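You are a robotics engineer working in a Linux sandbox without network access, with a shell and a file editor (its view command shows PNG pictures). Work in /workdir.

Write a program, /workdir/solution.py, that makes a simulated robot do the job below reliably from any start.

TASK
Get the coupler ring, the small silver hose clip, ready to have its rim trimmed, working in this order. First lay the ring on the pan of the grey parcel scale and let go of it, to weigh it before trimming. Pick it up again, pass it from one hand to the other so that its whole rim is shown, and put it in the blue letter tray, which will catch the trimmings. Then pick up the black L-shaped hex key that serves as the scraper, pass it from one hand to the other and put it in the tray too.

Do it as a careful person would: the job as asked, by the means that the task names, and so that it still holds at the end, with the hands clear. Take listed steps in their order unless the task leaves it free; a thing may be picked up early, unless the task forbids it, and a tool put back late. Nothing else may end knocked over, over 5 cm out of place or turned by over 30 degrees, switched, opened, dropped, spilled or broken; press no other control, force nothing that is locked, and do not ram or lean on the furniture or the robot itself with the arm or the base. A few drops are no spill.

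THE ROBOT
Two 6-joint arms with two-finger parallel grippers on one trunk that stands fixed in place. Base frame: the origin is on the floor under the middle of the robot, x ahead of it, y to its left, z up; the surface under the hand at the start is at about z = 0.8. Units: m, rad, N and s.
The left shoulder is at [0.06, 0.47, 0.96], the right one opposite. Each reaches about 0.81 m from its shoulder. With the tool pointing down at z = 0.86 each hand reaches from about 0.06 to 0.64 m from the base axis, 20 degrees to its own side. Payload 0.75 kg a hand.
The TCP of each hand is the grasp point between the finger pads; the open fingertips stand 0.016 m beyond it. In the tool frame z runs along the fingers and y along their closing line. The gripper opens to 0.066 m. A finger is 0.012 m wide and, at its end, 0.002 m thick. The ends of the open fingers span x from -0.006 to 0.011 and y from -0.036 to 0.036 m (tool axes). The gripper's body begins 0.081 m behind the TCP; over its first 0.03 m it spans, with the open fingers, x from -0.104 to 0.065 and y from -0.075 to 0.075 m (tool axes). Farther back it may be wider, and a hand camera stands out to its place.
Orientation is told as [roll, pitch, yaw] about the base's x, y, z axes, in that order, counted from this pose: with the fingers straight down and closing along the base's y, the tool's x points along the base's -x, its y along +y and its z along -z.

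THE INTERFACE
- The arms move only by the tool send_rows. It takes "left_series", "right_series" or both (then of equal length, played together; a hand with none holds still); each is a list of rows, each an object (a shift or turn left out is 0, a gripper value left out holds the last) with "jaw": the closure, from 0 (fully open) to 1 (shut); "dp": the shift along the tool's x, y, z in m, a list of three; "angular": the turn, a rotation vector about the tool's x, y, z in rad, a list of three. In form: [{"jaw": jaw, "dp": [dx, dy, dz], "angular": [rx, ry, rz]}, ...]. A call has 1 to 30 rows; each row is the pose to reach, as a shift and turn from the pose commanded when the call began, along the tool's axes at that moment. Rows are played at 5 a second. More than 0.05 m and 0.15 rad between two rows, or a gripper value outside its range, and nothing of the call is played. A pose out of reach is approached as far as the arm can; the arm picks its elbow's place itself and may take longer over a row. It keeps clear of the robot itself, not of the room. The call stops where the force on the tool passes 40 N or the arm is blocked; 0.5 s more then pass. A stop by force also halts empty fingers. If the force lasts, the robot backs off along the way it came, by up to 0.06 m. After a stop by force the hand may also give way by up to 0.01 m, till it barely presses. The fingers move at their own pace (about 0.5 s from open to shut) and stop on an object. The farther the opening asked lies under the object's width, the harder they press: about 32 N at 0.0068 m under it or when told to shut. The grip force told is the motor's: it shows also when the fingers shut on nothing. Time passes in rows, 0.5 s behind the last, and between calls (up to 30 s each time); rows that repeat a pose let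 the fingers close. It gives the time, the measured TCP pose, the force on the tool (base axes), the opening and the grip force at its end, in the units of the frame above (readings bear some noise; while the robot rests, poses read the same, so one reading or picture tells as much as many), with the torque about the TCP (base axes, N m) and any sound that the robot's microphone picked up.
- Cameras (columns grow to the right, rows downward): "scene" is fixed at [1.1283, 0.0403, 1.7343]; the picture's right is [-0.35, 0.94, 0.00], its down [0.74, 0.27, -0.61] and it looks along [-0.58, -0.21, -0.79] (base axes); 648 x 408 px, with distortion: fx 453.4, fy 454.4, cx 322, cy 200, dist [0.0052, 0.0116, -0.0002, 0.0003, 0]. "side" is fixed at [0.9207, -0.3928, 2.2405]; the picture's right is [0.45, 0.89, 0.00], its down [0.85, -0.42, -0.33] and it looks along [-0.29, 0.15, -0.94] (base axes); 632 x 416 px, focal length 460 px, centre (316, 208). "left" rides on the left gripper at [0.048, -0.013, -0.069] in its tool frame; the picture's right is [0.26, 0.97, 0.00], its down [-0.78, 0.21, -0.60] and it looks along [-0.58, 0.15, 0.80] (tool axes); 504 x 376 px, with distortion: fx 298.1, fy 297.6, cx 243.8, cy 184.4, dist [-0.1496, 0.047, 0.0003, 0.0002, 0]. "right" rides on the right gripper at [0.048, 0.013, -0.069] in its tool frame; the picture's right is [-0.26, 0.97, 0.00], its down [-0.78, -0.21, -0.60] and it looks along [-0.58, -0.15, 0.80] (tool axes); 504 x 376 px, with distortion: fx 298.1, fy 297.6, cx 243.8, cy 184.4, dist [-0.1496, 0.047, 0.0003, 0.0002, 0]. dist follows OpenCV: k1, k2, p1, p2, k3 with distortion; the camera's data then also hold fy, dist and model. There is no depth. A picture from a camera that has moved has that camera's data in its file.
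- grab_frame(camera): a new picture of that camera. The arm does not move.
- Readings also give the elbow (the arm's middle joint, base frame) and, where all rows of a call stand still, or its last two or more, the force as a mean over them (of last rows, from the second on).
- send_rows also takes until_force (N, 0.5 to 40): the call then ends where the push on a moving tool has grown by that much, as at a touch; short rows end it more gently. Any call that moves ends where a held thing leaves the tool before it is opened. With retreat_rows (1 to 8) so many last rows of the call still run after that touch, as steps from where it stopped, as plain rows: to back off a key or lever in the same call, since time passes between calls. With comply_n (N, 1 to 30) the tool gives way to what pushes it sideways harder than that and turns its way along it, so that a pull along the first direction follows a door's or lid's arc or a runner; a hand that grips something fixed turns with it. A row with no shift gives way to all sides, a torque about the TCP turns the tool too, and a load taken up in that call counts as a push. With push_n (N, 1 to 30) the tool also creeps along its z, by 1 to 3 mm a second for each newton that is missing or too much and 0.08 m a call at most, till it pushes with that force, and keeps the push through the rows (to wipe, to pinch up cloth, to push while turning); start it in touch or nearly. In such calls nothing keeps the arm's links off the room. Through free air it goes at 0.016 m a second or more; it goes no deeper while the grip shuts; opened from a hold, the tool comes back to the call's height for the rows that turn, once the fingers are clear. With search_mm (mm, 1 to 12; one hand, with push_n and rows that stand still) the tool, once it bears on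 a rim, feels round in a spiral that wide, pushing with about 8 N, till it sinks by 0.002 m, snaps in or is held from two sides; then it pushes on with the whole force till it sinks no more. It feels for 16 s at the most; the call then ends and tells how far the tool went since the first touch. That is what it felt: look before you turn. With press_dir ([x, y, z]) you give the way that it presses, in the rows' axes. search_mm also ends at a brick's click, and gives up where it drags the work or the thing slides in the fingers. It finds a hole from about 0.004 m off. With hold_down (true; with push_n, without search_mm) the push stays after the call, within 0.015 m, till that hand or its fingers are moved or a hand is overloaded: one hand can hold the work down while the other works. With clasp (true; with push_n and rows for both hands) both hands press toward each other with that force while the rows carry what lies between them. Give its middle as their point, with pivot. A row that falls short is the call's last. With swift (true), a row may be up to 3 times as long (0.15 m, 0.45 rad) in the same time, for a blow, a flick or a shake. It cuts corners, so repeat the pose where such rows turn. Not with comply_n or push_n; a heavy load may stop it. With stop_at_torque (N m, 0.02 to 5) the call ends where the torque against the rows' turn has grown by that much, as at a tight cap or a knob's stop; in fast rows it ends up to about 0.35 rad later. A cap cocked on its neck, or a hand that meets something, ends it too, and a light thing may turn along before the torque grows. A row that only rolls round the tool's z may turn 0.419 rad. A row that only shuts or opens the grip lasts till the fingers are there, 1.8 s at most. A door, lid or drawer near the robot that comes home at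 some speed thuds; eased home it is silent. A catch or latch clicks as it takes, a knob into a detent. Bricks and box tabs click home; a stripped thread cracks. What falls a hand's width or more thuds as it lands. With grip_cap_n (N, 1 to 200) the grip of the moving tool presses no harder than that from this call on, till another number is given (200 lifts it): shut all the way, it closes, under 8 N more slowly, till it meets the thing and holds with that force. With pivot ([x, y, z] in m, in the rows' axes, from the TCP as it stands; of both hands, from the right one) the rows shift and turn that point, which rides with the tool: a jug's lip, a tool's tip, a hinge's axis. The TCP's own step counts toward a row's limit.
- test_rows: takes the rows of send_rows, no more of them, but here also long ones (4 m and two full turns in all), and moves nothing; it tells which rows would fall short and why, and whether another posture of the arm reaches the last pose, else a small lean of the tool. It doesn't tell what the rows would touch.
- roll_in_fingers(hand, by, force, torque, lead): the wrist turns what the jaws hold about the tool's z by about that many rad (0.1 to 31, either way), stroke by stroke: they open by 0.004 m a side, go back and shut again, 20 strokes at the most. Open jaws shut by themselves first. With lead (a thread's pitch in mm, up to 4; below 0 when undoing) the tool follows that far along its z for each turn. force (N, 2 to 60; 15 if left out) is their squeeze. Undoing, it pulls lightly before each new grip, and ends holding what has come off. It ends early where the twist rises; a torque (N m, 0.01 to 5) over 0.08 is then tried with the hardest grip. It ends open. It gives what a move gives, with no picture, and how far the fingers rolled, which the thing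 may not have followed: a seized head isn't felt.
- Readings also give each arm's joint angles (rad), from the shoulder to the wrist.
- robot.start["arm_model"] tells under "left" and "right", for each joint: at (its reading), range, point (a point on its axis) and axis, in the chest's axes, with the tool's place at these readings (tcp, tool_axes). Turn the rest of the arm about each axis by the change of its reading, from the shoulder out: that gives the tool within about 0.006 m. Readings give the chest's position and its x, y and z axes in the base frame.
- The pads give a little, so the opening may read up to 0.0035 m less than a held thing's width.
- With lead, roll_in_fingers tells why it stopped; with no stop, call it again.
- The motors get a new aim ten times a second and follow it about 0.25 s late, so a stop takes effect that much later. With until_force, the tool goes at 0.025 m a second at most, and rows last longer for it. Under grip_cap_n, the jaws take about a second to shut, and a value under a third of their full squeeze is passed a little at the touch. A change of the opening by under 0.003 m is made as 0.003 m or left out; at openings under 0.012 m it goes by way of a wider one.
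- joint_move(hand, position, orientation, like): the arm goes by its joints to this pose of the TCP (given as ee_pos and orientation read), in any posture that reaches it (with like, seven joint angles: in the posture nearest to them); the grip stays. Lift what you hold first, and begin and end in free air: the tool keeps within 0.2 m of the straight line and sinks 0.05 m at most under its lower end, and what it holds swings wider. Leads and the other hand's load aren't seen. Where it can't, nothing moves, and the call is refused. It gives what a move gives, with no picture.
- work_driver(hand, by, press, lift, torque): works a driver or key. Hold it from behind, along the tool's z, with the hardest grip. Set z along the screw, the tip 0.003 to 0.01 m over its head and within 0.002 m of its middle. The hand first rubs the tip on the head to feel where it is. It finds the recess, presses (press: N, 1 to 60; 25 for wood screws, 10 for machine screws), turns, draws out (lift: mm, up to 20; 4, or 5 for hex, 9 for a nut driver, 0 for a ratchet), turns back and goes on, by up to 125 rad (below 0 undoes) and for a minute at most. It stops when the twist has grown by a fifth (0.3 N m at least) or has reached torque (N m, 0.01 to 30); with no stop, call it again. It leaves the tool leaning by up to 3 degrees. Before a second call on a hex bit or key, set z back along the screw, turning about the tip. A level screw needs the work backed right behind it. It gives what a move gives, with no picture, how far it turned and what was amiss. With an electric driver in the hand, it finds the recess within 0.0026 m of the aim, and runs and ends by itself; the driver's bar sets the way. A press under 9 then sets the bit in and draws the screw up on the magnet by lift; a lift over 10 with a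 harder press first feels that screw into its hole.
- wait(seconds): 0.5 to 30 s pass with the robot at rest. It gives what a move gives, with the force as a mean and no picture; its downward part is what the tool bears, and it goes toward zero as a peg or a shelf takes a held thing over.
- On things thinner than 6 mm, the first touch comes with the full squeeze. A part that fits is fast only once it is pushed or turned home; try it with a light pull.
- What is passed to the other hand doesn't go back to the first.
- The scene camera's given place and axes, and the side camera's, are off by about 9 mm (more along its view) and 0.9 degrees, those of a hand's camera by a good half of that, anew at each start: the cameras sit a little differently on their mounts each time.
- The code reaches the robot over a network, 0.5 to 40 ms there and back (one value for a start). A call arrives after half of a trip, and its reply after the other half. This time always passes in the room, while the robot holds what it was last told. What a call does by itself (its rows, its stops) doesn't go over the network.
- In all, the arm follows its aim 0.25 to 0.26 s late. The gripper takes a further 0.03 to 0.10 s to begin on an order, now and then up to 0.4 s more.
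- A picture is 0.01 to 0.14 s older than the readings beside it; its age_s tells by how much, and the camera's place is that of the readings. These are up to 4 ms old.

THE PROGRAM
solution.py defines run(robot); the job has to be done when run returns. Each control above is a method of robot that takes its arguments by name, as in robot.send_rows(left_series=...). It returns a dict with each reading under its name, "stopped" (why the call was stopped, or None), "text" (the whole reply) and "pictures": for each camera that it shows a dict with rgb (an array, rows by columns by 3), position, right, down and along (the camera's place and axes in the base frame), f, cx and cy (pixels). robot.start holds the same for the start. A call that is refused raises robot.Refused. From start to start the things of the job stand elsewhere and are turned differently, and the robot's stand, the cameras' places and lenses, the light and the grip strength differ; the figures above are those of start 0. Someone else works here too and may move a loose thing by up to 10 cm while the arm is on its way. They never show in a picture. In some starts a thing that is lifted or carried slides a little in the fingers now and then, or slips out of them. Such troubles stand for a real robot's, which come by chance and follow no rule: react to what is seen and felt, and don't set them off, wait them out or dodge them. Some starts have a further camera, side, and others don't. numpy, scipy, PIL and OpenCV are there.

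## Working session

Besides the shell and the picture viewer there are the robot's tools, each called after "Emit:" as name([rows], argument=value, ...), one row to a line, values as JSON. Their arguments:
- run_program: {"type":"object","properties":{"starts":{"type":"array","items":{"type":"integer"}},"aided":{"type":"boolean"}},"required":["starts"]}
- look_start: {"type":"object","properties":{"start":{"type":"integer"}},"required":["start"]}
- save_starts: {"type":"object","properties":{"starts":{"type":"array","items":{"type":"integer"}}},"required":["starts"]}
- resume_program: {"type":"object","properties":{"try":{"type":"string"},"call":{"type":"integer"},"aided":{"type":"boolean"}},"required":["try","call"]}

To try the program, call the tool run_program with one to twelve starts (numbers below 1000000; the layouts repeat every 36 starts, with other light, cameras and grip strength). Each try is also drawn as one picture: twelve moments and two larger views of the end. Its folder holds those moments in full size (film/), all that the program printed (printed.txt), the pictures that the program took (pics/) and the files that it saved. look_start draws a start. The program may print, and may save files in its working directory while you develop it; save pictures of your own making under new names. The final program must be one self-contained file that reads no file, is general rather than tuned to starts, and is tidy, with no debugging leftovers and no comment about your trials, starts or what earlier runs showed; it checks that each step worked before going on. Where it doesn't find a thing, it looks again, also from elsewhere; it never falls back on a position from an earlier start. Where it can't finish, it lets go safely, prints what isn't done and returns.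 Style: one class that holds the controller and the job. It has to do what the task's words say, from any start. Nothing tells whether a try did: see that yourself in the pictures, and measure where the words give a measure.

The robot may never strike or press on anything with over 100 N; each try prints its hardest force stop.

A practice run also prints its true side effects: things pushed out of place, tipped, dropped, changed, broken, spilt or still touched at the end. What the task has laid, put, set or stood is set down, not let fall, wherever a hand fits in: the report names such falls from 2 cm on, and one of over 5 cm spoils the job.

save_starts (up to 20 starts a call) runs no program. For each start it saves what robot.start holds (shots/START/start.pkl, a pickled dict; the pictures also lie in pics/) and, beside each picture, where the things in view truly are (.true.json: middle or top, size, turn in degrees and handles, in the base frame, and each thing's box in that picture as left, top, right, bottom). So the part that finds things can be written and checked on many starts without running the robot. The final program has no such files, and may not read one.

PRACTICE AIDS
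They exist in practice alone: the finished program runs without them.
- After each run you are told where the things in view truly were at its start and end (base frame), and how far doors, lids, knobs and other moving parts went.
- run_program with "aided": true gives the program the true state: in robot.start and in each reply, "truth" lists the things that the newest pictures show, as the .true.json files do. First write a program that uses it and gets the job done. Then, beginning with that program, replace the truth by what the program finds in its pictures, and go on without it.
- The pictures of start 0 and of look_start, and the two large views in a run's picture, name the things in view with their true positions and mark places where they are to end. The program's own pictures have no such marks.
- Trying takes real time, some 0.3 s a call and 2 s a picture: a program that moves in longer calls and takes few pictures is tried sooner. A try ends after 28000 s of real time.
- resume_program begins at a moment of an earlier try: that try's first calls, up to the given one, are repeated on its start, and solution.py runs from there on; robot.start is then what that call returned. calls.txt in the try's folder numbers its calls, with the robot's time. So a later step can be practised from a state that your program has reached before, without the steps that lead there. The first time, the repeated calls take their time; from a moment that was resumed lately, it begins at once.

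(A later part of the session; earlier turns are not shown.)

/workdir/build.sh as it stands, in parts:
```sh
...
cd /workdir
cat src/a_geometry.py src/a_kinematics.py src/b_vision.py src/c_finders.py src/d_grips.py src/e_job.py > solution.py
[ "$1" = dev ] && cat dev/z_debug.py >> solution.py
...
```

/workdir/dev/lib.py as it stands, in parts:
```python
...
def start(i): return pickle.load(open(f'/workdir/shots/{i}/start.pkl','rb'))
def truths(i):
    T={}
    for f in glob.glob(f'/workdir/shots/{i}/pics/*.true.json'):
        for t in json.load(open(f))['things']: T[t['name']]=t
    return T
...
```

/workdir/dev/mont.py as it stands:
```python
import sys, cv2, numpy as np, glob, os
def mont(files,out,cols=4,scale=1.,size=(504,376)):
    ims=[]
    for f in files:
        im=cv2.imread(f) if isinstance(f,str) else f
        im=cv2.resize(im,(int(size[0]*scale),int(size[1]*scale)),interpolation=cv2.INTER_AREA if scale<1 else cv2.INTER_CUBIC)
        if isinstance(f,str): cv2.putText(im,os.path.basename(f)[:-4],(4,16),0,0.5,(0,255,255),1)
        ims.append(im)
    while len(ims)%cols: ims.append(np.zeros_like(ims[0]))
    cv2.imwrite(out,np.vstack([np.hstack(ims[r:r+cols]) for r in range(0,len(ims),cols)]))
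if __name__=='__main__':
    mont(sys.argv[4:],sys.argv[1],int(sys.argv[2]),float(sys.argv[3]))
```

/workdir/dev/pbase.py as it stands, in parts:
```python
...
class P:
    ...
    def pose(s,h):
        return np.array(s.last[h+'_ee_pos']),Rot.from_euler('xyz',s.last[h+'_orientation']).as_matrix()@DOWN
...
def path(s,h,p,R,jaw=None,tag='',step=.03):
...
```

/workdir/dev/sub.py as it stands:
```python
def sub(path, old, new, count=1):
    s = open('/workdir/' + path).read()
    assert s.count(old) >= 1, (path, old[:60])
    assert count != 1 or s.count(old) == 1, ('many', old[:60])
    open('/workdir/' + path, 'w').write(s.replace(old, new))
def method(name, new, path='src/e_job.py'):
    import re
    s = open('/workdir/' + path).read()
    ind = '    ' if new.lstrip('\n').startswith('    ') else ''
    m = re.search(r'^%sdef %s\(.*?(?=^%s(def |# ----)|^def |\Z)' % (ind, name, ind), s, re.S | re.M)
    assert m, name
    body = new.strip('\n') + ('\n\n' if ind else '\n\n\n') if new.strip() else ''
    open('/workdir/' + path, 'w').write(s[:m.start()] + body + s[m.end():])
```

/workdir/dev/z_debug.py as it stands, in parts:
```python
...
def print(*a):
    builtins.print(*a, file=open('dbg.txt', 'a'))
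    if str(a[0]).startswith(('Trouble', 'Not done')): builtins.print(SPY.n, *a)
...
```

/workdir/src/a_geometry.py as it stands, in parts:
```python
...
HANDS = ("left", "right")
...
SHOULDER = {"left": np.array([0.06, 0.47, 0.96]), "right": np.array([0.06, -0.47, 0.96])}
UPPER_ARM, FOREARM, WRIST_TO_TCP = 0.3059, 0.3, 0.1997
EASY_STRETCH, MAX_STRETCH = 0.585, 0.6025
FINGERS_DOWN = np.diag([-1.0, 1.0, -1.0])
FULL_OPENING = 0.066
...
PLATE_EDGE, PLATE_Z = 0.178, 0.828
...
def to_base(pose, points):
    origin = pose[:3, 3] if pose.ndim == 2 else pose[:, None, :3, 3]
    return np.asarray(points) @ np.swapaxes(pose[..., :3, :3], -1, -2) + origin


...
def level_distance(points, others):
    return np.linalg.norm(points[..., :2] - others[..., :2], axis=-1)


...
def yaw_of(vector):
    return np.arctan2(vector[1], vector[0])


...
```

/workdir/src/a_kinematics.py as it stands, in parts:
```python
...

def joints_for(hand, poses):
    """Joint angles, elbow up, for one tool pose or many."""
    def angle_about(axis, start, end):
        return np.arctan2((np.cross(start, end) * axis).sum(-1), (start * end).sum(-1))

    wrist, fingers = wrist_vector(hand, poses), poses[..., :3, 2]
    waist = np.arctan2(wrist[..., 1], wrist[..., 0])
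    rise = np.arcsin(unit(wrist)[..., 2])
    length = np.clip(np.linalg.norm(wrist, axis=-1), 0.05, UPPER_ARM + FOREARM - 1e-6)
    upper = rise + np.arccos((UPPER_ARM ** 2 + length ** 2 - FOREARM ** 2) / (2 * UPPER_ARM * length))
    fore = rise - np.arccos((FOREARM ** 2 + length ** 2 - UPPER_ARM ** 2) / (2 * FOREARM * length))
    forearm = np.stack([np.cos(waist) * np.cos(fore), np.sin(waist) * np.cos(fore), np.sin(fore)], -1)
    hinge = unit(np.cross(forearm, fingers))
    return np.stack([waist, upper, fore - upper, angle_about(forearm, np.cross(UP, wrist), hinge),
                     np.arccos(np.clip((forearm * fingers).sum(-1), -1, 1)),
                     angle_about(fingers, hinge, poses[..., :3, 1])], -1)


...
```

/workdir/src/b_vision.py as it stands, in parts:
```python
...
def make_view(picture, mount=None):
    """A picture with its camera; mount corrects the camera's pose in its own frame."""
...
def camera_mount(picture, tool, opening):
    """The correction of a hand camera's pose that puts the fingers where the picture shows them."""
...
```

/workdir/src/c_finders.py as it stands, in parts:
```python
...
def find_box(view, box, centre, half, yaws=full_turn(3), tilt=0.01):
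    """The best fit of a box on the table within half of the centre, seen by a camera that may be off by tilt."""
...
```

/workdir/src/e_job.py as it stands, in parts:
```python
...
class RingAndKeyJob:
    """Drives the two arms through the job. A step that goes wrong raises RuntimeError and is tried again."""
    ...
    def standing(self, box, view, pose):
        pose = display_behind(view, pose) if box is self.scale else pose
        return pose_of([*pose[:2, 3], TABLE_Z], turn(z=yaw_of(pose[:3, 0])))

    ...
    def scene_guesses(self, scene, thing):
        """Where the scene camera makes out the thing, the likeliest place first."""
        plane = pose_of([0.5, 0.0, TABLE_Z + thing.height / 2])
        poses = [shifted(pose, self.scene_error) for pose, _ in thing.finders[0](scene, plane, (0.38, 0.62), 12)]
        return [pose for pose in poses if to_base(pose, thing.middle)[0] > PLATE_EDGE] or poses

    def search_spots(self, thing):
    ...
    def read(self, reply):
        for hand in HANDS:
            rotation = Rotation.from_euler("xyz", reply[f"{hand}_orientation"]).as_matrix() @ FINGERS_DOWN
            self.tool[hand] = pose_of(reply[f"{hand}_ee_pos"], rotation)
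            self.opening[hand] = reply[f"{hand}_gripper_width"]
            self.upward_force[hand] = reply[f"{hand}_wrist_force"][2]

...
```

```bash
cd /workdir && cat src/b_vision.py src/c_finders.py
```

```text
# ---------------------------------------------------------------- pictures

def make_view(picture, mount=None):
    """A picture with its camera; mount corrects the camera's pose in its own frame."""
    axes = np.column_stack([picture["right"], picture["down"], picture["along"]])
    pose = pose_of(picture["position"], Rotation.from_matrix(axes).as_matrix())
    rgb = np.asarray(picture["rgb"], np.float32)
    return SimpleNamespace(
        rgb=rgb, light=(rgb.max(2) + rgb.mean(2)) / 2, free=np.ones(rgb.shape[:2], np.float32),
        pose=pose if mount is None else pose @ mount,
        focal=np.array([picture["f"], picture.get("fy", picture["f"])]),
        centre=np.array([picture["cx"], picture["cy"]]), dist=picture.get("dist", (0, 0)))


def through_lens(view, x, y, z):
    """Columns and rows of points given in the camera's frame."""
    x, y = x / np.maximum(z, 1e-3), y / np.maximum(z, 1e-3)
    r2 = np.minimum(x * x + y * y, 2.0)
    bend = 1 + r2 * (float(view.dist[0]) + r2 * float(view.dist[1]))
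    (fx, fy), (cx, cy) = view.focal.tolist(), view.centre.tolist()
    return x * bend * fx + cx, y * bend * fy + cy


def project(view, points):
    return np.stack(through_lens(view, *np.moveaxis(to_local(view.pose, points), -1, 0)), -1)


def pixel_size(view, point):
    return np.linalg.norm(point - view.pose[:3, 3]) / view.focal[0]


def sample(image, pixels, order=1):
    return map_coordinates(image, [pixels[..., 1], pixels[..., 0]], order=order)


def blurred(image, sigma):
    return cv2.GaussianBlur(image, (0, 0), sigma)


def gradient_of(image):
    return cv2.Sobel(image, -1, 1, 0, scale=0.125) + 1j * cv2.Sobel(image, -1, 0, 1, scale=0.125)


def angle_factor(kind):
    return 1 if kind == DARK_INSIDE else 2


def edge_field(image, free, kind):
    """Edge normals as a complex image whose length tends to 1 where they stand out of the grain.

    For edges that may be darker on either side, it has the doubled angle and answers to thin lines too.
    """
    smooth = blurred(image, 0.7)
    field = gradient_of(smooth)
    if kind == SHARP_EDGE:
        field *= np.clip(1 - np.abs(gradient_of(blurred(image, 4))) / (np.abs(field) + 1e-6), 0, 1)
    if kind != DARK_INSIDE:
        xx, xy, yy = (cv2.Sobel(smooth, -1, 2 - k, k, scale=0.25) for k in range(3))
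        field = field ** 2 + 1.5 * (xx - yy + 2j * xy) * (xx + yy)
    size = np.abs(field) ** (1 / angle_factor(kind))
    grain = 2 * np.median(size[free > 0]) + 0.6 if free.any() else 1.0
    contrast = np.hypot(cv2.dilate(size, np.ones((3, 3))), grain)
    return field / contrast ** angle_factor(kind) * cv2.erode(free, np.ones((5, 5)))


def thin_lines(view, place):
    """The picture without its broad dark shapes: only what is about as thin as a key at that place stays dark."""
    disc = cv2.getStructuringElement(cv2.MORPH_ELLIPSE, (int(KEY_THICK / pixel_size(view, place)) * 2 + 5,) * 2)
    depth = cv2.morphologyEx(blurred(view.light, 0.6), cv2.MORPH_BLACKHAT, disc) / (np.percentile(view.light, 75) + 1)
    return -50 * np.maximum(depth - 0.12, 0)


def flatten(view, image, plane, half, step):
    """The image as it lies on the xy plane of a pose (rows along x), and where it is seen."""
    xs, ys = span(half[0], step), span(half[1], step)
    points = to_base(plane, grid(xs, ys, [0.0])).reshape(len(xs), len(ys), 3)
    pixels = project(view, points).astype(np.float32)
    flat = cv2.remap(image, pixels, None, cv2.INTER_LINEAR, borderMode=cv2.BORDER_REPLICATE)
    return flat, cv2.remap(view.free, pixels, None, cv2.INTER_NEAREST), points


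def correlate(image, kernel):
    return cv2.filter2D(np.float32(image), -1, np.float32(kernel), borderType=cv2.BORDER_CONSTANT)


def peaks(score, count, gap):
    """Indices of the highest places of a score image, at least gap pixels apart."""
    score, found = score.copy(), []
    for _ in range(count):
        row, column = np.unravel_index(score.argmax(), score.shape)
        found.append((row, column))
        cv2.circle(score, (int(column), int(row)), int(gap), -9.0, -1)
    return found


# ---------------------------------------------------------------- outlines
# An outline is a set of points on a thing's edges and, for each, a second point just outside it
# in the picture. It is given in the thing's own frame, for an eye at a place in that frame.

RING_RIMS = np.array([[(RING_RADIUS + RING_WALL) * np.cos(angle), (RING_RADIUS + RING_WALL) * np.sin(angle), z]
                      for z in (-RING_BAND / 2, RING_BAND / 2) for angle in full_turn(20)])
HOUSING = (grid([0.0207, 0.0277], [-0.008, 0.008], [-0.0047, 0.0047]),
           grid([0.0215, 0.0275], [0.009, 0.0145], [-0.003, 0.003]))


def seen_from(eye, points, tangents, outward):
    across = unit(np.cross(tangents, points - eye))
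    return points, points + 1e-4 * across * np.sign((across * outward).sum(1))[:, None]


def finger_corners(side, opening):
    """One finger's outline in the tool frame: inner root, the tip's two ends, outer root."""
    y = side * opening / 2
    inner, outer = np.array([PAD_X[0], y, TIP_Z]), np.array([PAD_X[1], y + side * 0.002, TIP_Z])
    return [inner + 0.03 * np.array([-0.348, side * 0.093, -1]), inner, np.array([PAD_X[1], y, TIP_Z]),
            outer, outer + 0.022 * np.array([0.203, side * 0.429, -1])]


def finger_outline(eye, opening):
    parts = []
    for side in (-1, 1):
        root, inner, tip, outer, back = finger_corners(side, opening)
        for start, end, outward in ((root, inner, (-1, -side, 0)), (inner, tip, (0, -side, 1)),
                                    (outer, back, (0, side, 1))):
            points = start + np.linspace(0.12, 0.88, 10)[:, None] * (end - start)
            parts.append(seen_from(eye, points, end - start, np.array(outward)))
    return tuple(np.vstack(part) for part in zip(*parts))


def ring_outline(eye):
    """The ring lies about its middle, with its axis along z."""
    angles = np.linspace(0, 2 * np.pi, 48, endpoint=False)
    outward = np.column_stack([np.cos(angles), np.sin(angles), 0 * angles])
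    rise = np.sign(eye[2]) * RING_BAND / 2 * UP
    facing = outward @ eye > RING_RADIUS
    lower = outward * (RING_RADIUS + np.where(facing, 0.5, -0.5)[:, None] * RING_WALL) - rise
    at_rim = lower + (eye - lower) * (2 * rise[2] / (eye[2] + rise[2]))
    shown = facing | (np.hypot(at_rim[:, 0], at_rim[:, 1]) < RING_RADIUS - 0.0015)
    shown &= np.linalg.norm(np.cross(unit(lower - eye), unit(outward * RING_RADIUS + rise - eye)), axis=1) > 0.012
    points = np.vstack([outward * RING_RADIUS + rise, lower[shown]])
    outward = np.vstack([outward, outward[shown]])
    return seen_from(eye, points, np.cross(UP, outward), outward)


def key_axis(step=0.003):
    """The key's middle line: from its straight end along x, then round the bend along y."""
    long = np.arange(0, KEY_LONG - KEY_BEND, step)
    arc = np.linspace(0, np.pi / 2, 5)
    short = np.linspace(KEY_BEND + step, KEY_SHORT, 9)
    x = np.r_[long, KEY_LONG - KEY_BEND * (1 - np.sin(arc)), KEY_LONG + 0 * short]
    return np.column_stack([x, np.r_[0 * long, KEY_BEND * (1 - np.cos(arc)), short], 0 * x])


def key_outline(eye):
    """The tip of the short leg has many points, as the key's distance and roll show mainly there."""
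    axis = key_axis()
    tangents = unit(np.gradient(axis, axis=0))
    across = unit(np.cross(tangents, axis - eye))
    outward = [-across[1:-1], across[1:-1]]
    points = [axis[1:-1] + 0.54 * KEY_THICK * side for side in outward]
    for end, way, count in ((0, -1, 5), (-1, 1, 22)):
        onward = unit(np.cross(across[end], axis[end] - eye))
        onward *= np.sign(onward @ tangents[end]) * way
        bulge = unit(onward - tangents[end] * (onward @ tangents[end]))
        points.append(axis[end] + 0.48 * KEY_THICK * bulge + np.linspace(-0.0008, 0.0008, count)[:, None] * across[end])
        outward.append(np.tile(onward, (count, 1)))
    points = np.vstack(points)
    return points, points + 1e-4 * np.vstack(outward)


def box_outline(eye, size, heights):
    """The silhouette of a box on z = 0 with sides of these heights, without its corners."""
    parts = []
    for (axis, way), height in zip(product((0, 1), (-1, 1)), heights):
        outward, along = np.eye(3)[axis] * way, np.eye(3)[1 - axis]
        points = outward * size[axis] / 2 + np.linspace(-1, 1, 20)[:, None] * along * (size[1 - axis] / 2 - 0.02)
        facing = outward @ eye > size[axis] / 2
        parts.append(seen_from(eye, points + (0 if facing else height) * UP, along, outward))
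    return tuple(np.vstack(part) for part in zip(*parts))


def scale_outline(eye):
    return box_outline(eye, SCALE_SIZE, [SCALE_SIZE[2]] * 4)


def tray_outline(eye):
    return box_outline(eye, TRAY_SIZE, [TRAY_FLOOR] + [TRAY_SIZE[2]] * 3)


def outline_pixels(view, pose, outline):
    points, outside = outline(to_local(pose, view.pose[:3, 3]))
    pixels = project(view, to_base(pose, points))
    return points, pixels, unit(project(view, to_base(pose, outside)) - pixels)


def edge_match(field, pixels, normals, steps, kind):
    """How well an edge field agrees with an outline's outward normals, at these steps along each of them."""
    across = pixels[:, None] + steps[:, None] * normals[:, None]
    return (sample(field, across) * np.conj((normals @ [1, 1j])[:, None] ** angle_factor(kind))).real


def best_shift(view, outline, poses, shifts, kind, image=None):
    """One of the poses, shifted to where its outline lies best on the picture's edges; small shifts win ties."""
    field = edge_field(view.light if image is None else image, view.free, kind)
    middle = to_base(poses[0], outline_pixels(view, poses[0], outline)[0].mean(0))
    field = blurred(np.dstack([field.real, field.imag]), max(0.7, 0.0007 / pixel_size(view, middle)))
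    size, scores = (shifts ** 2).sum(1), []
    parts = np.array_split(np.float32(shifts @ view.pose[:3, :3]), len(shifts) // 1000 + 1)
    for pose in poses:
        points, _, normals = outline_pixels(view, pose, outline)
        points = np.float32(to_local(view.pose, to_base(pose, points)))
        normals = (normals @ [1, 1j]) ** angle_factor(kind)
        weights = np.float32(np.column_stack([normals.real, normals.imag])).ravel() / len(normals)
        matches = [cv2.remap(field, *through_lens(view, *(part.T[:, :, None] + points.T[:, None])), cv2.INTER_LINEAR)
                   .reshape(len(part), -1) @ weights for part in parts]
        scores.append(np.concatenate(matches) * (1 - 0.2 * size / size.max()))
    which, where = np.unravel_index(np.argmax(scores), np.shape(scores))
    return shifted(poses[which], shifts[where])


def fit_outline(view, outline, pose, spread, reaches, kind, image=None, expected=None):
    """Fits a pose to the edges near its outline; spread tells how far it may be from the expected one.

    The result has the pose, the share of the outline that is in view and how well that share is borne out.
    """
    field = edge_field(view.light if image is None else image, view.free, kind)
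    expected = pose if expected is None else expected
    stiffness = 1 / np.asarray(spread) ** 2
    for reach in reaches:
        points, pixels, normals = outline_pixels(view, pose, outline)
        steps = span(reach + 2, 0.5)
        match = gaussian_filter1d(edge_match(field, pixels, normals, steps, kind), 2.0, axis=1)
        best = np.clip((match * np.exp(-0.3 * (steps / reach) ** 2)).argmax(1), 1, len(steps) - 2)
        before, at, after = (match[np.arange(len(best)), best + k] for k in (-1, 0, 1))
        between = np.clip((after - before) / np.maximum(4 * at - 2 * before - 2 * after, 1e-6), -2, 2)
        targets = pixels + (steps[best] + 0.5 * between)[:, None] * normals
        strength = np.clip(at, 0, 1) ** 2
        for _ in range(4):
            pixels = project(view, to_base(pose, points))
            misses = ((targets - pixels) * normals).sum(1)
            nudges = list(np.eye(3)) + [np.cross(axis, points) for axis in np.eye(3)]
            slopes = np.array([((project(view, to_base(pose, points + 1e-4 * nudge)) - pixels) * normals).sum(1) * 1e4
                               for nudge in nudges])
            weights = strength / (1 + (2.5 * misses / reach) ** 2) ** 2 / max(1.0, reach / 2) ** 2
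            back = np.linalg.inv(pose) @ expected
            pull = stiffness * np.r_[back[:3, 3], rotation_vector(back[:3, :3])]
            step = np.linalg.solve(slopes * weights @ slopes.T + np.diag(stiffness), slopes @ (weights * misses) + pull)
            pose = pose @ pose_of(step[:3], turn(*step[3:]))
    points, pixels, normals = outline_pixels(view, pose, outline)
    shown = sample(cv2.erode(view.free, np.ones((5, 5))), pixels, 0) > 0
    match = edge_match(field, pixels, normals, span(1, 1), kind)
    return SimpleNamespace(pose=pose, shown=shown.mean(), support=match.max(1)[shown].mean() if shown.any() else 0.0,
                           points=points, match=match.max(1) * shown)


def mask_fingers(view, tool, opening):
    """Marks the hand's own fingers as not seen."""
    for side in (-1, 1):
        root, inner, tip, outer, back = finger_corners(side, opening)
        steps = np.linspace(0, 1, 12)[:, None]
        border = np.vstack([inner + (root - inner) * 2.2 * steps[::-1], tip, outer + (back - outer) * 3 * steps])
        pixels = project(view, to_base(tool, border))
        height, width = view.free.shape
        polygon = np.int32(np.clip(np.vstack([pixels, [width / 2 + side * width, 2 * height]]), -4000, 4000))
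        cv2.fillPoly(view.free, [polygon], 0.0)
        cv2.polylines(view.free, [polygon], True, 0.0, 5)


def camera_mount(picture, tool, opening):
    """The correction of a hand camera's pose that puts the fingers where the picture shows them."""
    view = make_view(picture)
    frame = pose_of(view.pose[:3, 3], tool[:3, :3])
    origin = to_local(tool, frame[:3, 3])

    def outline(eye):
        return tuple(part - origin for part in finger_outline(eye + origin, opening))

    guess = best_shift(view, outline, [frame], grid(*[span(0.015, 0.001)] * 3), DARK_INSIDE)
    fit = fit_outline(view, outline, guess, [0.005] * 3 + [0.006] * 3, (5, 3, 2, 2), DARK_INSIDE, expected=frame)
    fit.mount = np.linalg.inv(view.pose) @ frame @ np.linalg.inv(fit.pose) @ view.pose
    return fit


# ---------------------------------------------------------------- finding things

def search_step(view, plane):
    return np.clip(pixel_size(view, plane[:3, 3]) * 0.75, 0.0006, 0.0015)


def ring_candidates(view, plane, half, count):
    """Likely poses of a ring whose middle lies about on the plane, with their scores."""
    step = search_step(view, plane)
    x, y = np.meshgrid(*[span(RING_RADIUS + 10 * step, step)] * 2, indexing="ij")
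    off = (np.hypot(x, y) - RING_RADIUS) / step
    band = np.exp(-off ** 2 / 6) - 0.3 * np.exp(-off ** 2 / 40)
    kernel = band * np.exp(2j * np.arctan2(x, y)) / band.clip(0).sum()
    flat, seen, points = flatten(view, view.light, plane, half, step)
    field = edge_field(flat, seen, SHARP_EDGE)
    score = correlate(field.real, kernel.real) + correlate(field.imag, kernel.imag)
    return [(pose_of(points[at], plane[:3, :3]), score[at]) for at in peaks(score, count, 0.025 / step)]


def tumbled_ring_candidates(view, plane, half, count):
    """Likely poses of a ring that leans on something or stands on its edge, where edges of all directions crowd."""
    flat, seen, points = flatten(view, view.light, shifted(plane, 0.012 * UP), half, 0.001)
    field = edge_field(flat, seen, SHARP_EDGE)
    crowd = blurred(np.abs(field), 11) - np.hypot(blurred(field.real, 11), blurred(field.imag, 11))
    stands = []
    for tilt, yaws in ((0.45, full_turn(40)), (np.pi / 2, full_turn(15) / 2)):
        height = RING_RADIUS * np.sin(tilt) + RING_HEIGHT / 2 * np.cos(tilt)
        stands += [pose_of((height - 0.018) * UP, turn(z=yaw) @ turn(x=tilt)) for yaw in yaws]
    shifts = grid(span(0.02, 0.0015), span(0.02, 0.0015), span(0.008, 0.008))
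    return [(best_shift(view, ring_outline, shifted(np.array(stands), points[at]), shifts, SHARP_EDGE), crowd[at])
            for at in peaks(crowd, count, 35)]


def all_round(view, fit):
    """How well the weaker parts of a ring's outline are borne out; rounded corners and parallel lines score low."""
    sector = np.int32((np.arctan2(fit.points[:, 1], fit.points[:, 0]) / np.pi + 1) * 4) % 8
    edge_on = abs(unit(to_local(fit.pose, view.pose[:3, 3]))[2]) < 0.4
    return 0.0 if edge_on else np.sort(np.bincount(sector, fit.match) / np.bincount(sector))[:5].mean()


def housing_turn(view, ring, trust=0.0):
    """The ring's pose, turned so that x points to its screw housing and y to the screw's head.

    With trust, the given turn is kept unless another one fits the edges better by that much.
    """
    field = edge_field(view.light, view.free, SHARP_EDGE)
    band = cv2.convexHull(np.int32(project(view, to_base(ring, RING_RIMS))))
    outside = cv2.fillConvexPoly(np.ones_like(view.free), band, 0.0)
    field *= cv2.erode(outside, np.ones((3, 3)))
    turns, scores = [], []
    for angle, flip in product(np.radians(np.arange(-180, 180, 4)), (0, np.pi)):
        turns.append(twist(z=angle) @ twist(x=flip))
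        hulls = [hull_edges(project(view, to_base(ring @ turns[-1], part))) for part in HOUSING]
        pixels, normals = map(np.vstack, zip(*hulls))
        match = edge_match(field, pixels, normals, span(1, 1), SHARP_EDGE)
        scores.append(match.max(1).mean() / (0.3 + sample(outside, pixels, 0).mean()) + trust * (abs(angle) < 0.3))
    return ring @ turns[np.argmax(scores)]


def hull_edges(pixels):
    """Points along the convex hull of pixels, and its normals there."""
    corners = cv2.convexHull(np.float32(pixels))[:, 0]
    sides = np.roll(corners, -1, 0) - corners
    ends = np.cumsum(np.linalg.norm(sides, axis=1))
    along = np.arange(0, ends[-1], 1.0)
    side = np.searchsorted(ends, along)
    tangents = unit(sides)[side]
    return corners[side] + sides[side] - tangents * (ends[side] - along)[:, None], tangents[:, ::-1] * [1, -1]


def key_candidates(view, plane, half, count):
    """Likely poses of a key that lies about on the plane, on either of its sides, with their scores.

    A key is a black line that stops at its ends; parts of it may be lost against a dark ground.
    """
    step = max(search_step(view, plane), 0.001)
    flat, seen, points = flatten(view, view.rgb.max(2), plane, np.add(half, 0.09), step)
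    flat = blurred(flat, 0.6)
    disc = cv2.getStructuringElement(cv2.MORPH_ELLIPSE, (int(0.006 / step) * 2 + 1,) * 2)
    around = cv2.morphologyEx(flat, cv2.MORPH_CLOSE, disc)
    ground = np.percentile(flat[seen > 0], 75) + 1 if seen.any() else 255
    line = np.clip(3.3 * (1 - flat / (around + 1)) - 0.5, 0, 1) * np.clip(5 * around / ground - 1.2, 0, 1) * seen
    bare = (1 - line) * np.clip(5 * flat / ground - 1.8, 0, 1) * seen
    maybe = np.maximum(cv2.dilate(line, np.ones((3, 3))), 0.3 * (1 - seen))
    order = np.argsort(-np.where(beyond(plane, half, points) < 0, line, -1), axis=None)
    seeds = order[:np.clip((line > 0.3).sum(), 100, 12000)]
    middle = np.array([KEY_LONG / 2, 0, 0])
    evidence, gaps = line - bare, np.array([0.007, 0.012, 0.017])

    def mean_at(image, frame, xs, ys):
        offsets = np.int32(np.round((grid(xs, ys, [0.0]) - middle) @ frame.T / step))
        return image.take(seeds[:, None] + offsets[:, 0] * image.shape[1] + offsets[:, 1], mode="clip").mean(1)

    frames = [turn(z=yaw) @ turn(x=flip) for yaw, flip in product(full_turn(3), (0, np.pi))]
    along, scores = np.linspace(0.002, KEY_LONG - 0.004, 14), []
    for frame in frames:
        score = (0.72 * mean_at(evidence, frame, along, [0.0])
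                 + 0.28 * mean_at(evidence, frame, [KEY_LONG], np.linspace(0.01, KEY_SHORT - 0.002, 5))
                 - mean_at(line, frame, along[:-2:2], [-0.009, 0.009]))
        for xs, ys in ((-gaps, [0.0]), (KEY_LONG + gaps, [0.0]), ([KEY_LONG], KEY_SHORT + gaps)):
            score = score * (1 - 0.8 * mean_at(maybe, frame, xs, ys))
        scores.append(score)
    best, which = np.full(flat.shape, -1.0), np.zeros(flat.shape, int)
    best.flat[seeds], which.flat[seeds] = np.max(scores, 0), np.argmax(scores, 0)
    return [(pose_of(points[at], plane[:3, :3] @ frames[which[at]]) @ pose_of(-middle), max(best[at], 0.0))
            for at in peaks(best, count, 0.02 / step)]


def refit(view, thing, guesses, slack, tilts, image=None):
    """Fits a thing that lies within slack of one of the guessed poses, tilted about its axes by about tilts.

    The first guess is the likeliest, so another one has to fit the better the farther it is turned from that.
    With an image, the thing is sought and judged in that, and only measured in the picture itself.
    """
    along = unit(to_base(guesses[0], thing.middle) - view.pose[:3, 3])
    right = unit(np.cross(view.pose[:3, 1], along))
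    shifts = grid(span(slack, 0.0015), span(slack, 0.0015), span(slack, 0.004)) @ [right, np.cross(along, right), along]
    turns = [turned_about_middle(thing, z=angle) for angle in thing.turns]
    spread, fits = [slack / 2] * 3 + list(tilts), []
    for choice, guess in enumerate(guesses):
        pose = best_shift(view, thing.outline, guess @ turns, shifts, thing.edges, image)
        pose = fit_outline(view, thing.outline, pose, spread, (6, 3, 2), thing.edges, expected=guess).pose
        fit = fit_outline(view, thing.outline, pose, spread, (), thing.edges, image)
        fit.choice, fit.doubt = choice, 0.04 * (choice > 0) + 0.05 * angle_between(guess, guesses[0])
        fits.append(fit)
    return max(fits, key=lambda fit: fit.support * fit.shown ** 0.5 - fit.doubt)


def box_candidates(view, image, box, plane, half, yaws):
    """Likely poses of a box that stands on the plane, by the edges of its silhouette."""
    step, size = 0.004, 161
    flat, seen, points = flatten(view, blurred(image, 0.7), plane, half, step)
    field = edge_field(flat, seen, box.edges)
    eye, scores = to_local(plane, view.pose[:3, 3]), []
    for yaw in yaws:
        on, outside = (part @ turn(z=yaw).T for part in box.outline(eye @ turn(z=yaw)))
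        on, outside = ((eye + (part - eye) * eye[2] / (eye[2] - part[:, 2:]))[:, :2] for part in (on, outside))
        kernel = np.zeros((size, size), complex)
        np.add.at(kernel, tuple(np.clip(np.int32(np.round(on / step)) + size // 2, 0, size - 1).T),
                  (unit(outside - on) @ [1j, 1]) ** angle_factor(box.edges))
        scores.append(sum(correlate(part(field), blurred(part(kernel).copy(), 1.0)) for part in (np.real, np.imag)))
    scores = np.array(scores)
    best = np.where(beyond(plane, half - 0.22, points) < 0, scores.max(0), -9)
    return [pose_of(points[at], turn(z=yaws[scores[:, at[0], at[1]].argmax()])) for at in peaks(best, 10, 4)]


def find_box(view, box, centre, half, yaws=full_turn(3), tilt=0.01):
    """The best fit of a box on the table within half of the centre, seen by a camera that may be off by tilt."""
    image = box.image(view)
    spread, reaches = [0.03, 0.03, 0.3 * tilt, tilt, tilt, 0.1], (6, 3, 2) if tilt <= 0.01 else (20, 10, 5, 3, 2)
    poses = box_candidates(view, image, box, pose_of([*centre[:2], TABLE_Z]), np.add(half, 0.22), yaws)
    return max((fit_outline(view, box.outline, pose, spread, reaches, box.edges, image) for pose in poses),
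               key=lambda fit: fit.support * fit.shown ** 0.5)


def display_behind(view, scale):
    """The scale's pose, turned so that x points away from the end with the display and the keys."""
    detail = np.abs(gradient_of(blurred(view.light, 0.7)))
    end = grid(np.arange(-0.1, -0.07, 0.002), span(0.065, 0.002), [SCALE_SIZE[2]])
    return max((scale, scale @ twist(z=np.pi)),
               key=lambda pose: np.percentile(sample(detail, project(view, to_base(pose, end))), 75))


def not_blue(view):
    """An image in which blue things are dark, with their slots filled."""
    red, green, blue = np.moveaxis(blurred(view.rgb, 0.6), 2, 0)
    share = np.clip((blue - (red + green) / 2) / (blue + 15), 0, 0.3)
    return 300 * (0.3 - cv2.morphologyEx(share, cv2.MORPH_CLOSE, np.ones((5, 5))))
```

```bash
cd /workdir && cat src/d_grips.py dev/lib.py
```

```text
# ---------------------------------------------------------------- things and grips

def loose_thing(**traits):
    """The ring or the key: how it looks, how it is held, and what has become of it so far.

    A sight of it is sure, faint or nothing by its quality; a closer fit has to be borne out by the picture.
    """
    return SimpleNamespace(pose=None, receiver=None, laid=False, roll=0.0, searches=0,
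                           doubted=[], missed=[], meetings=[], **traits)


def describe_things():
    """The ring, the key, the scale and the tray; their poses are filled in as they are seen."""
    ring = loose_thing(
        name="ring", outline=ring_outline, edges=SHARP_EDGE, finders=(ring_candidates, tumbled_ring_candidates),
        sure=0.39, faint=0.18, borne_out=0.38, tilts=(0.07, 0.07, 0.1), turns=[0.0], pitches=[0.0],
        middle=np.zeros(3), pivot=np.zeros(3), height=RING_HEIGHT, widths=(0.036, 0.053), opening=FULL_OPENING,
        body=np.vstack([RING_RIMS[::2], [[0, 0, 0], [0.028, 0.014, 0], [0.028, -0.008, 0]]]))
    key = loose_thing(
        name="key", outline=key_outline, edges=DARK_INSIDE, finders=(key_candidates,),
        sure=0.42, faint=0.11, borne_out=0.43, tilts=(0.06, 0.02, 0.1), turns=span(0.1, 0.05), pitches=[0, -0.09, 0.09],
        middle=np.array([0.055, 0.008, 0]), pivot=np.array([KEY_GIVER_AT, 0, 0]), height=KEY_THICK,
        widths=(0.002, 0.009), opening=0.024,
        body=np.vstack([key_axis(0.008)[first::2] + (first - 0.5) * KEY_THICK * UP for first in (0, 1)]))
    scale = SimpleNamespace(
        name="scale", outline=scale_outline, edges=ANY_EDGE, image=lambda view: view.light, size=SCALE_SIZE,
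        middle=pose_of(PAN_MIDDLE), inner=PAN_HALF, floor=SCALE_SIZE[2], pose=None, in_scene=None, surveys={})
    tray = SimpleNamespace(
        name="tray", outline=tray_outline, edges=DARK_INSIDE, image=not_blue, size=TRAY_SIZE,
        middle=np.eye(4), inner=TRAY_INNER_HALF, floor=TRAY_FLOOR, pose=None, in_scene=None, surveys={})
    return ring, key, scale, tray


def middle_of(thing):
    return to_base(thing.pose, thing.middle)


def turned_about_middle(thing, **angles):
    return pose_of(thing.middle, turn(**angles)) @ pose_of(-thing.middle)


def standing_grip(point, height, rotation):
    """The tool pose with its pads about a point at this height over a surface, and its tips on that surface."""
    slope = np.abs(rotation[2])
    depth = max((height - (PAD_X[1] - PAD_X[0]) / 2 * slope[0]) / slope[2], 0.0)
    return pose_of(point - rotation @ [PAD_MIDDLE, 0, TIP_Z - depth], rotation)


def housing_angle(ring, closing):
    return np.degrees(np.arccos(np.clip(np.abs(closing @ ring[:3, 0]), 0, 1)))


def ring_grips(ring):
    """Grips across the ring with their costs; the best leave the housing just clear, so a second hand fits too."""
    grips, costs = [], []
    for heading, tilt in product(full_turn(8), np.radians(np.arange(-25, 55, 5))):
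        grips.append(standing_grip(ring[:3, 3], RING_HEIGHT / 2, tool_rotation(heading, tilt)))
        costs.append(np.interp(housing_angle(ring, grips[-1][:3, 1]), [0, 15, 45, 58, 64, 90], [4, 6, 6, 0, 0, 1.5])
                     + (tilt / 0.35) ** 2 + 0.3 * (tilt < 0))
    return np.array(grips), np.array(costs)


def key_grips(key, for_passing):
    """Grips on the key with their costs; for passing, only those at its straight end.

    The hand leans little to the side, or its upper finger would pass over the key.
    """
    places = [([KEY_GIVER_AT, 0, 0], 0)]
    if not for_passing:
        places += [([x, 0, 0], 0) for x in (0.035, 0.055, 0.072)] + [([KEY_LONG, 0.023, 0], 1)]
    grips, costs = [], []
    for (point, axis), back, tilt, lean in product(places, (0, np.pi), span(0.44, 0.088), span(0.087, 0.087)):
        rotation = tool_rotation(yaw_of(key[:3, axis]) + back, tilt, lean)
        grips.append(standing_grip(to_base(key, point), KEY_THICK / 2, rotation))
        # A key that points back at the giver would hang before that hand, black on black.
        drawback = excess(-key[:3, 0] @ rotation[:, 2] - 0.08, 0.025) if for_passing else 20 * abs(point[0] - 0.055)
        costs.append((tilt / 0.25) ** 2 + (lean / 0.12) ** 2 + 2.5 * (back > 0) + drawback)
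    return np.array(grips), np.array(costs)


def taking_grips(thing):
    """The receiving hand's grips in the thing's frame, square to its plane and from either side of it."""
    if thing.name == "key":
        return [pose_of([KEY_RECEIVER_AT, 0, 0], turn(z=np.pi) @ turn(x=flip)) for flip in (0, np.pi)]
    return [twist(z=roll) @ twist(x=flip) for roll in full_turn(4) for flip in (0, np.pi)]


def pitched_grip(thing, taking, pitch):
    """The receiving tool's pose in the thing's frame for one of the taking grips, pitched about its closing line."""
    on_housing = thing.name == "ring" and housing_angle(np.eye(4), taking[:3, 1]) < 30
    depth = 0.0065 if thing.name == "ring" else 0.0085
    return pose_of([0.003 * on_housing, 0, 0]) @ taking @ twist(y=-pitch) @ pose_of([-PAD_MIDDLE, 0, depth - TIP_Z])

import sys, pickle, json, glob, time, os
os.chdir('/workdir'); sys.path.insert(0,'/workdir/dev')
from mont import mont
exec(''.join(open(f).read() for f in sorted(glob.glob('/workdir/src/[a-y]_*.py'))))
np.set_printoptions(precision=4,suppress=True,linewidth=170)
def start(i): return pickle.load(open(f'/workdir/shots/{i}/start.pkl','rb'))
def truths(i):
    T={}
    for f in glob.glob(f'/workdir/shots/{i}/pics/*.true.json'):
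        for t in json.load(open(f))['things']: T[t['name']]=t
    return T
def tool_of(r,h): return pose_of(r[h+'_ee_pos'],Rotation.from_euler('xyz',r[h+'_orientation']).as_matrix()@FINGERS_DOWN)
def bgr(v): return np.ascontiguousarray(np.uint8(v.rgb[...,::-1]))
def draw(v,items,z=2,mask=True):
    im=bgr(v)
    if mask: im[v.free==0]=im[v.free==0]//2+np.uint8([40,0,40])
    im=cv2.resize(im,None,fx=z,fy=z,interpolation=cv2.INTER_CUBIC)
    for pose,ol,col in items:
        _,px,n=outline_pixels(v,pose,ol)
        for p in px:
            if np.abs(p).max()<3000: cv2.circle(im,tuple(np.int32(np.round((p+.5)*z-.5))),1,col,-1)
    return im
def views(run): return pickle.load(open(f'/workdir/runs/{run}/views.pkl','rb'))
def view_of(d,run=None):
    rgb=np.float32(d['rgb']); hand=rgb.shape[1]==504
    i=int(run.split('start')[1]) if run else 0
    c=d.get('cam') or (lambda p:dict(focal=np.array([p['f'],p.get('fy',p['f'])]),centre=np.array([p['cx'],p['cy']]),dist=p.get('dist',(0,0))))(start(i%36)['pictures']['left' if hand else 'scene'])
    return SimpleNamespace(rgb=rgb,light=(rgb.max(2)+rgb.mean(2))/2,free=np.float32(d['free']),pose=d['pose'],**c)
def crop(im,v,pt,z,r=110):
    c=np.int32(project(v,pt)*z); im=cv2.copyMakeBorder(im,r*z,r*z,r*z,r*z,0); c=np.clip(c,0,[504*z,376*z])
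    return im[c[1]:c[1]+2*r*z,c[0]:c[0]+2*r*z]
```

```bash
cd /workdir && cat > /tmp/edit1.py <<'EOF'
import sys; sys.path.insert(0,'/workdir/dev')
from sub import sub
sub('e_job.py','''        return [pose for pose in poses if to_base(pose, thing.middle)[0] > PLATE_EDGE] or poses
''','''        return [pose for pose in poses if within_reach(to_base(pose, thing.middle))] or poses
''')
sub('a_kinematics.py','''def joints_for(hand, poses):
''','''def within_reach(place):
    """Whether a place on the table is off the robot's base plate and near enough to one of the arms."""
    return place[0] > PLATE_EDGE and min(level_distance(place, SHOULDER[hand]) for hand in HANDS) < REACH


def joints_for(hand, poses):
''')
sub('a_geometry.py','''EASY_STRETCH, MAX_STRETCH = 0.585, 0.6025
''','''EASY_STRETCH, MAX_STRETCH, REACH = 0.585, 0.6025, 0.76
''')
EOF
cat dev/sub.py; python3 /tmp/edit1.py; python3 - <<'EOF'
exec(open('/workdir/dev/lib.py').read())
T=truths(200)
for k,t in T.items(): print(k,t)
EOF
```

```text
def sub(path, old, new, count=1):
    s = open('/workdir/' + path).read()
    assert s.count(old) >= 1, (path, old[:60])
    assert count != 1 or s.count(old) == 1, ('many', old[:60])
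    open('/workdir/' + path, 'w').write(s.replace(old, new))
def method(name, new, path='src/e_job.py'):
    import re
    s = open('/workdir/' + path).read()
    ind = '    ' if new.lstrip('\n').startswith('    ') else ''
    m = re.search(r'^%sdef %s\(.*?(?=^%s(def |# ----)|^def |\Z)' % (ind, name, ind), s, re.S | re.M)
    assert m, name
    body = new.strip('\n') + ('\n\n' if ind else '\n\n\n') if new.strip() else ''
    open('/workdir/' + path, 'w').write(s[:m.start()] + body + s[m.end():])
hose clip {'name': 'hose clip', 'centre': [0.443, 0.068, 0.806], 'size': [0.042, 0.049, 0.012], 'yaw': 133.0, 'tilt': 0, 'foot_top_z': [0.8, 0.812], 'box': [202, 150, 239, 187]}
parcel scale pan {'name': 'parcel scale pan', 'top': [0.343, -0.199, 0.818], 'size': [0.146, 0.14], 'yaw': -90.0}
rack letter tray {'name': 'rack letter tray', 'top': [0.683, -0.154, 0.804], 'size': [0.24, 0.33], 'yaw': -167.0}
hex key {'name': 'hex key', 'centre': [0.405, -0.061, 0.802], 'size': [0.095, 0.036, 0.005], 'yaw': 155.0, 'tilt': 0, 'foot_top_z': [0.8, 0.805], 'handles': [[0.42, -0.051, 0.802]], 'box': [122, 73, 152, 133]}
parcel scale {'name': 'parcel scale', 'centre': [0.325, -0.199, 0.809], 'size': [0.17, 0.22, 0.018], 'yaw': -90.0, 'tilt': 0, 'foot_top_z': [0.8, 0.818], 'box': [-21, -14, 79, 124]}
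parcel scale tare button {'name': 'parcel scale tare button', 'centre': [0.239, -0.254, 0.819], 'handles': [[0.239, -0.254, 0.821]], 'moves': 'slides', 'axis': [0.0, 0.0, -1.0], 'now': -0.0, 'shut_open': [0.0, 0.002]}Traceback (most recent call last):
  File "/tmp/edit1.py", line 3, in <module>
    sub('e_job.py','''        return [pose for pose in poses if to_base(pose, thing.middle)[0] > PLATE_EDGE] or poses
    ~~~^^^^^^^^^^^^^^^^^^^^^^^^^^^^^^^^^^^^^^^^^^^^^^^^^^^^^^^^^^^^^^^^^^^^^^^^^^^^^^^^^^^^^^^^^^^^^^^^^^^^^^^^^^^^^^
    ''','''        return [pose for pose in poses if within_reach(to_base(pose, thing.middle))] or poses
    ^^^^^^^^^^^^^^^^^^^^^^^^^^^^^^^^^^^^^^^^^^^^^^^^^^^^^^^^^^^^^^^^^^^^^^^^^^^^^^^^^^^^^^^^^^^^^^^^^^^^
    ''')
    ^^^^
  File "/workdir/dev/sub.py", line 2, in sub
    s = open('/workdir/' + path).read()
        ~~~~^^^^^^^^^^^^^^^^^^^^
FileNotFoundError: [Errno 2] No such file or directory: '/workdir/e_job.py'
```

```bash
cd /workdir && sed -i "s#sub('#sub('src/#" /tmp/edit1.py && python3 /tmp/edit1.py && cat > dev/t_first.py <<'EOF'
exec(open('/workdir/dev/lib.py').read())
class R:
    Refused=KeyError
def wrap(a): return (a+180)%360-180
for i in range(int(sys.argv[1]),int(sys.argv[2])):
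    r=R(); r.start=start(i); T=truths(i)
    j=RingAndKeyJob(r); out=f'{i} L{i%36:2d}'
    for h in HANDS:
        p=r.start['pictures'][h]; tool=make_view(p).pose@np.linalg.inv(j.camera_on_tool[h])
        out+=f' {h[0]}{camera_mount(p,tool,j.opening[h]).support:.2f}'
    scene=make_view(r.start['pictures']['scene'])
    for box,c,half,name in ((j.scale,[.42,0],(.2,.5),'parcel scale'),(j.tray,[.65,0],(.25,.45),'rack letter tray')):
        fit=find_box(scene,box,c,half); fit=find_box(scene,box,fit.pose[:2,3],(.1,.1))
        box.pose=j.standing(box,scene,fit.pose); t=T[name]; tp=np.array(t.get('centre',t.get('top')))
        out+=f' | {box.name} s{fit.support:.2f} e{1000*level_distance(box.pose[:3,3],tp):3.0f} y{wrap(np.degrees(yaw_of(box.pose[:3,0]))-t["yaw"]):5.0f}'
    j.scene_error=(np.array(T['parcel scale']['centre'])-j.scale.pose[:3,3])*[1,1,0]
    for th,name in ((j.ring,'hose clip'),(j.key,'hex key')):
        g=j.scene_guesses(scene,th)
        if name not in T: out+=f' | {th.name} not in view'; continue
        d=[level_distance(to_base(p,th.middle),np.array(T[name]['centre'])) for p in g]
        k=[n for n,x in enumerate(d) if x<0.04]
        out+=f' | {th.name} rank {k[0] if k else None}/{len(g)}'
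    print(out,flush=True)
EOF
(python3 dev/t_first.py 200 230 > /tmp/f1.txt & python3 dev/t_first.py 230 260 > /tmp/f2.txt; wait); cat /tmp/f1.txt /tmp/f2.txt
```

```text
200 L20 l0.88 r0.92 | scale s0.71 e 14 y   90 | tray s0.91 e 11 y   90 | ring rank 0/10 | key rank 0/7
201 L21 l0.95 r0.91 | scale s0.64 e 14 y   90 | tray s0.80 e  7 y   90 | ring rank 0/10 | key rank 0/12
202 L22 l0.92 r0.92 | scale s0.71 e 12 y   88 | tray s0.82 e 11 y   89 | ring rank 0/11 | key rank 0/12
203 L23 l0.89 r0.91 | scale s0.67 e 10 y   91 | tray s0.55 e  8 y   91 | ring rank 0/12 | key rank 0/12
204 L24 l0.93 r0.92 | scale s0.77 e 21 y   90 | tray s0.62 e 11 y   90 | ring rank 0/9 | key rank 0/12
205 L25 l0.91 r0.91 | scale s0.60 e 22 y   91 | tray s0.61 e  3 y   90 | ring rank 0/9 | key rank 0/10
206 L26 l0.93 r0.95 | scale s0.78 e 19 y   91 | tray s0.90 e 12 y   91 | ring rank 0/12 | key rank 0/12
207 L27 l0.93 r0.93 | scale s0.77 e 29 y   90 | tray s0.93 e 36 y   89 | ring rank 0/10 | key rank 0/11
208 L28 l0.93 r0.92 | scale s0.73 e 27 y   90 | tray s0.80 e 18 y   90 | ring rank 0/9 | key rank 0/12
209 L29 l0.93 r0.92 | scale s0.75 e 15 y   87 | tray s0.83 e 16 y   89 | ring rank 0/11 | key rank 0/6
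210 L30 l0.91 r0.94 | scale s0.82 e 16 y   90 | tray s0.90 e 16 y   90 | ring rank 0/11 | key rank 0/9
211 L31 l0.93 r0.94 | scale s0.75 e 34 y   90 | tray s0.94 e 33 y   90 | ring rank 0/11 | key rank 0/10
212 L32 l0.92 r0.94 | scale s0.82 e  8 y   90 | tray s0.93 e 12 y   91 | ring rank 0/11 | key rank 0/12
213 L33 l0.95 r0.92 | scale s0.69 e 27 y   90 | tray s0.90 e 25 y   90 | ring rank 0/11 | key rank 0/11
214 L34 l0.93 r0.95 | scale s0.69 e 30 y   90 | tray s0.88 e 26 y   89 | ring rank 0/12 | key rank 0/12
215 L35 l0.92 r0.94 | scale s0.71 e  7 y   90 | tray s0.92 e  4 y   90 | ring rank 0/7 | key rank 0/10
216 L 0 l0.94 r0.93 | scale s0.71 e 13 y   91 | tray s0.91 e 11 y   90 | ring rank 0/12 | key rank 0/12
217 L 1 l0.93 r0.90 | scale s0.75 e 17 y   90 | tray s0.67 e 24 y   90 | ring rank 0/11 | key rank 0/12
218 L 2 l0.92 r0.94 | scale s0.67 e 63 y   87 | tray s0.71 e 29 y   90 | ring rank 0/10 | key rank 0/12
219 L 3 l0.94 r0.92 | scale s0.58 e 28 y   90 | tray s0.76 e 21 y   89 | ring rank 0/11 | key rank 0/12
220 L 4 l0.94 r0.92 | scale s0.86 e  8 y   89 | tray s0.86 e 21 y   90 | ring rank 0/9 | key rank 0/12
221 L 5 l0.91 r0.91 | scale s0.71 e 18 y   92 | tray s0.90 e 25 y   90 | ring rank 3/12 | key rank 0/12
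222 L 6 l0.94 r0.93 | scale s0.75 e 15 y   88 | tray s0.63 e 11 y   86 | ring rank 0/8 | key rank 0/12
223 L 7 l0.93 r0.93 | scale s0.74 e 10 y   91 | tray s0.90 e  4 y   90 | ring rank 0/11 | key rank 0/10
224 L 8 l0.94 r0.91 | scale s0.75 e 13 y   91 | tray s0.91 e  9 y   91 | ring rank 0/12 | key rank 0/12
225 L 9 l0.94 r0.93 | scale s0.72 e 16 y   90 | tray s0.86 e 22 y   90 | ring rank 0/12 | key rank 0/7
226 L10 l0.94 r0.95 | scale s0.81 e 37 y   89 | tray s0.64 e 29 y   91 | ring rank 0/11 | key rank None/6
227 L11 l0.92 r0.93 | scale s0.77 e 19 y   90 | tray s0.76 e 15 y   91 | ring rank 0/8 | key rank 0/10
228 L12 l0.94 r0.93 | scale s0.84 e 14 y   89 | tray s0.90 e  7 y   90 | ring rank 0/12 | key rank 0/10
229 L13 l0.94 r0.91 | scale s0.80 e  5 y   89 | tray s0.93 e  7 y   89 | ring rank 0/12 | key rank 0/10Traceback (most recent call last):
  File "/workdir/dev/t_first.py", line 14, in <module>
    box.pose=j.standing(box,scene,fit.pose); t=T[name]; tp=np.array(t.get('centre',t.get('top')))
                                               ~^^^^^^
KeyError: 'parcel scale'
```

```bash
cd /workdir && ls shots | tr '\n' ' '; ls shots/230/pics; python3 - <<'EOF'
exec(open('/workdir/dev/lib.py').read())
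for i in range(230,260):
    T=truths(i)
    if len(T)<6: print(i,list(T))
print(truths(226)['hex key'], truths(226)['parcel scale'])
EOF
python3 dev/mont.py v/a.png 2 1.3 shots/230/pics/*scene.png shots/226/pics/*scene.png
```

```text
0 1 10 11 12 13 14 15 16 17 18 19 2 20 200 201 202 203 204 205 206 207 208 209 21 210 211 212 213 214 215 216 217 218 219 22 220 221 222 223 224 225 226 227 228 229 23 230 231 232 233 234 235 236 237 238 239 24 240 241 242 243 244 245 246 247 248 249 25 250 251 252 253 254 255 256 257 258 259 26 27 28 29 3 30 31 32 33 34 35 4 5 6 7 8 9 000_left.json
000_left.png
000_left.true.json
000_right.json
000_right.png
000_right.true.json
000_scene.json
000_scene.png
000_scene.true.json
000_side.json
000_side.png
000_side.true.json
230 ['hose clip', 'parcel scale pan', 'rack letter tray', 'hex key', 'rubber stamp']
245 ['hose clip', 'parcel scale pan', 'rack letter tray', 'hex key', 'rubber stamp']
{'name': 'hex key', 'centre': [0.223, -0.059, 0.802], 'size': [0.095, 0.036, 0.005], 'yaw': -91.0, 'tilt': 0, 'foot_top_z': [0.8, 0.805], 'handles': [[0.208, -0.049, 0.802]]} {'name': 'parcel scale', 'centre': [0.325, -0.286, 0.809], 'size': [0.17, 0.22, 0.018], 'yaw': -90.0, 'tilt': 0, 'foot_top_z': [0.8, 0.818], 'box': [-21, 8, 21, 132]}
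```

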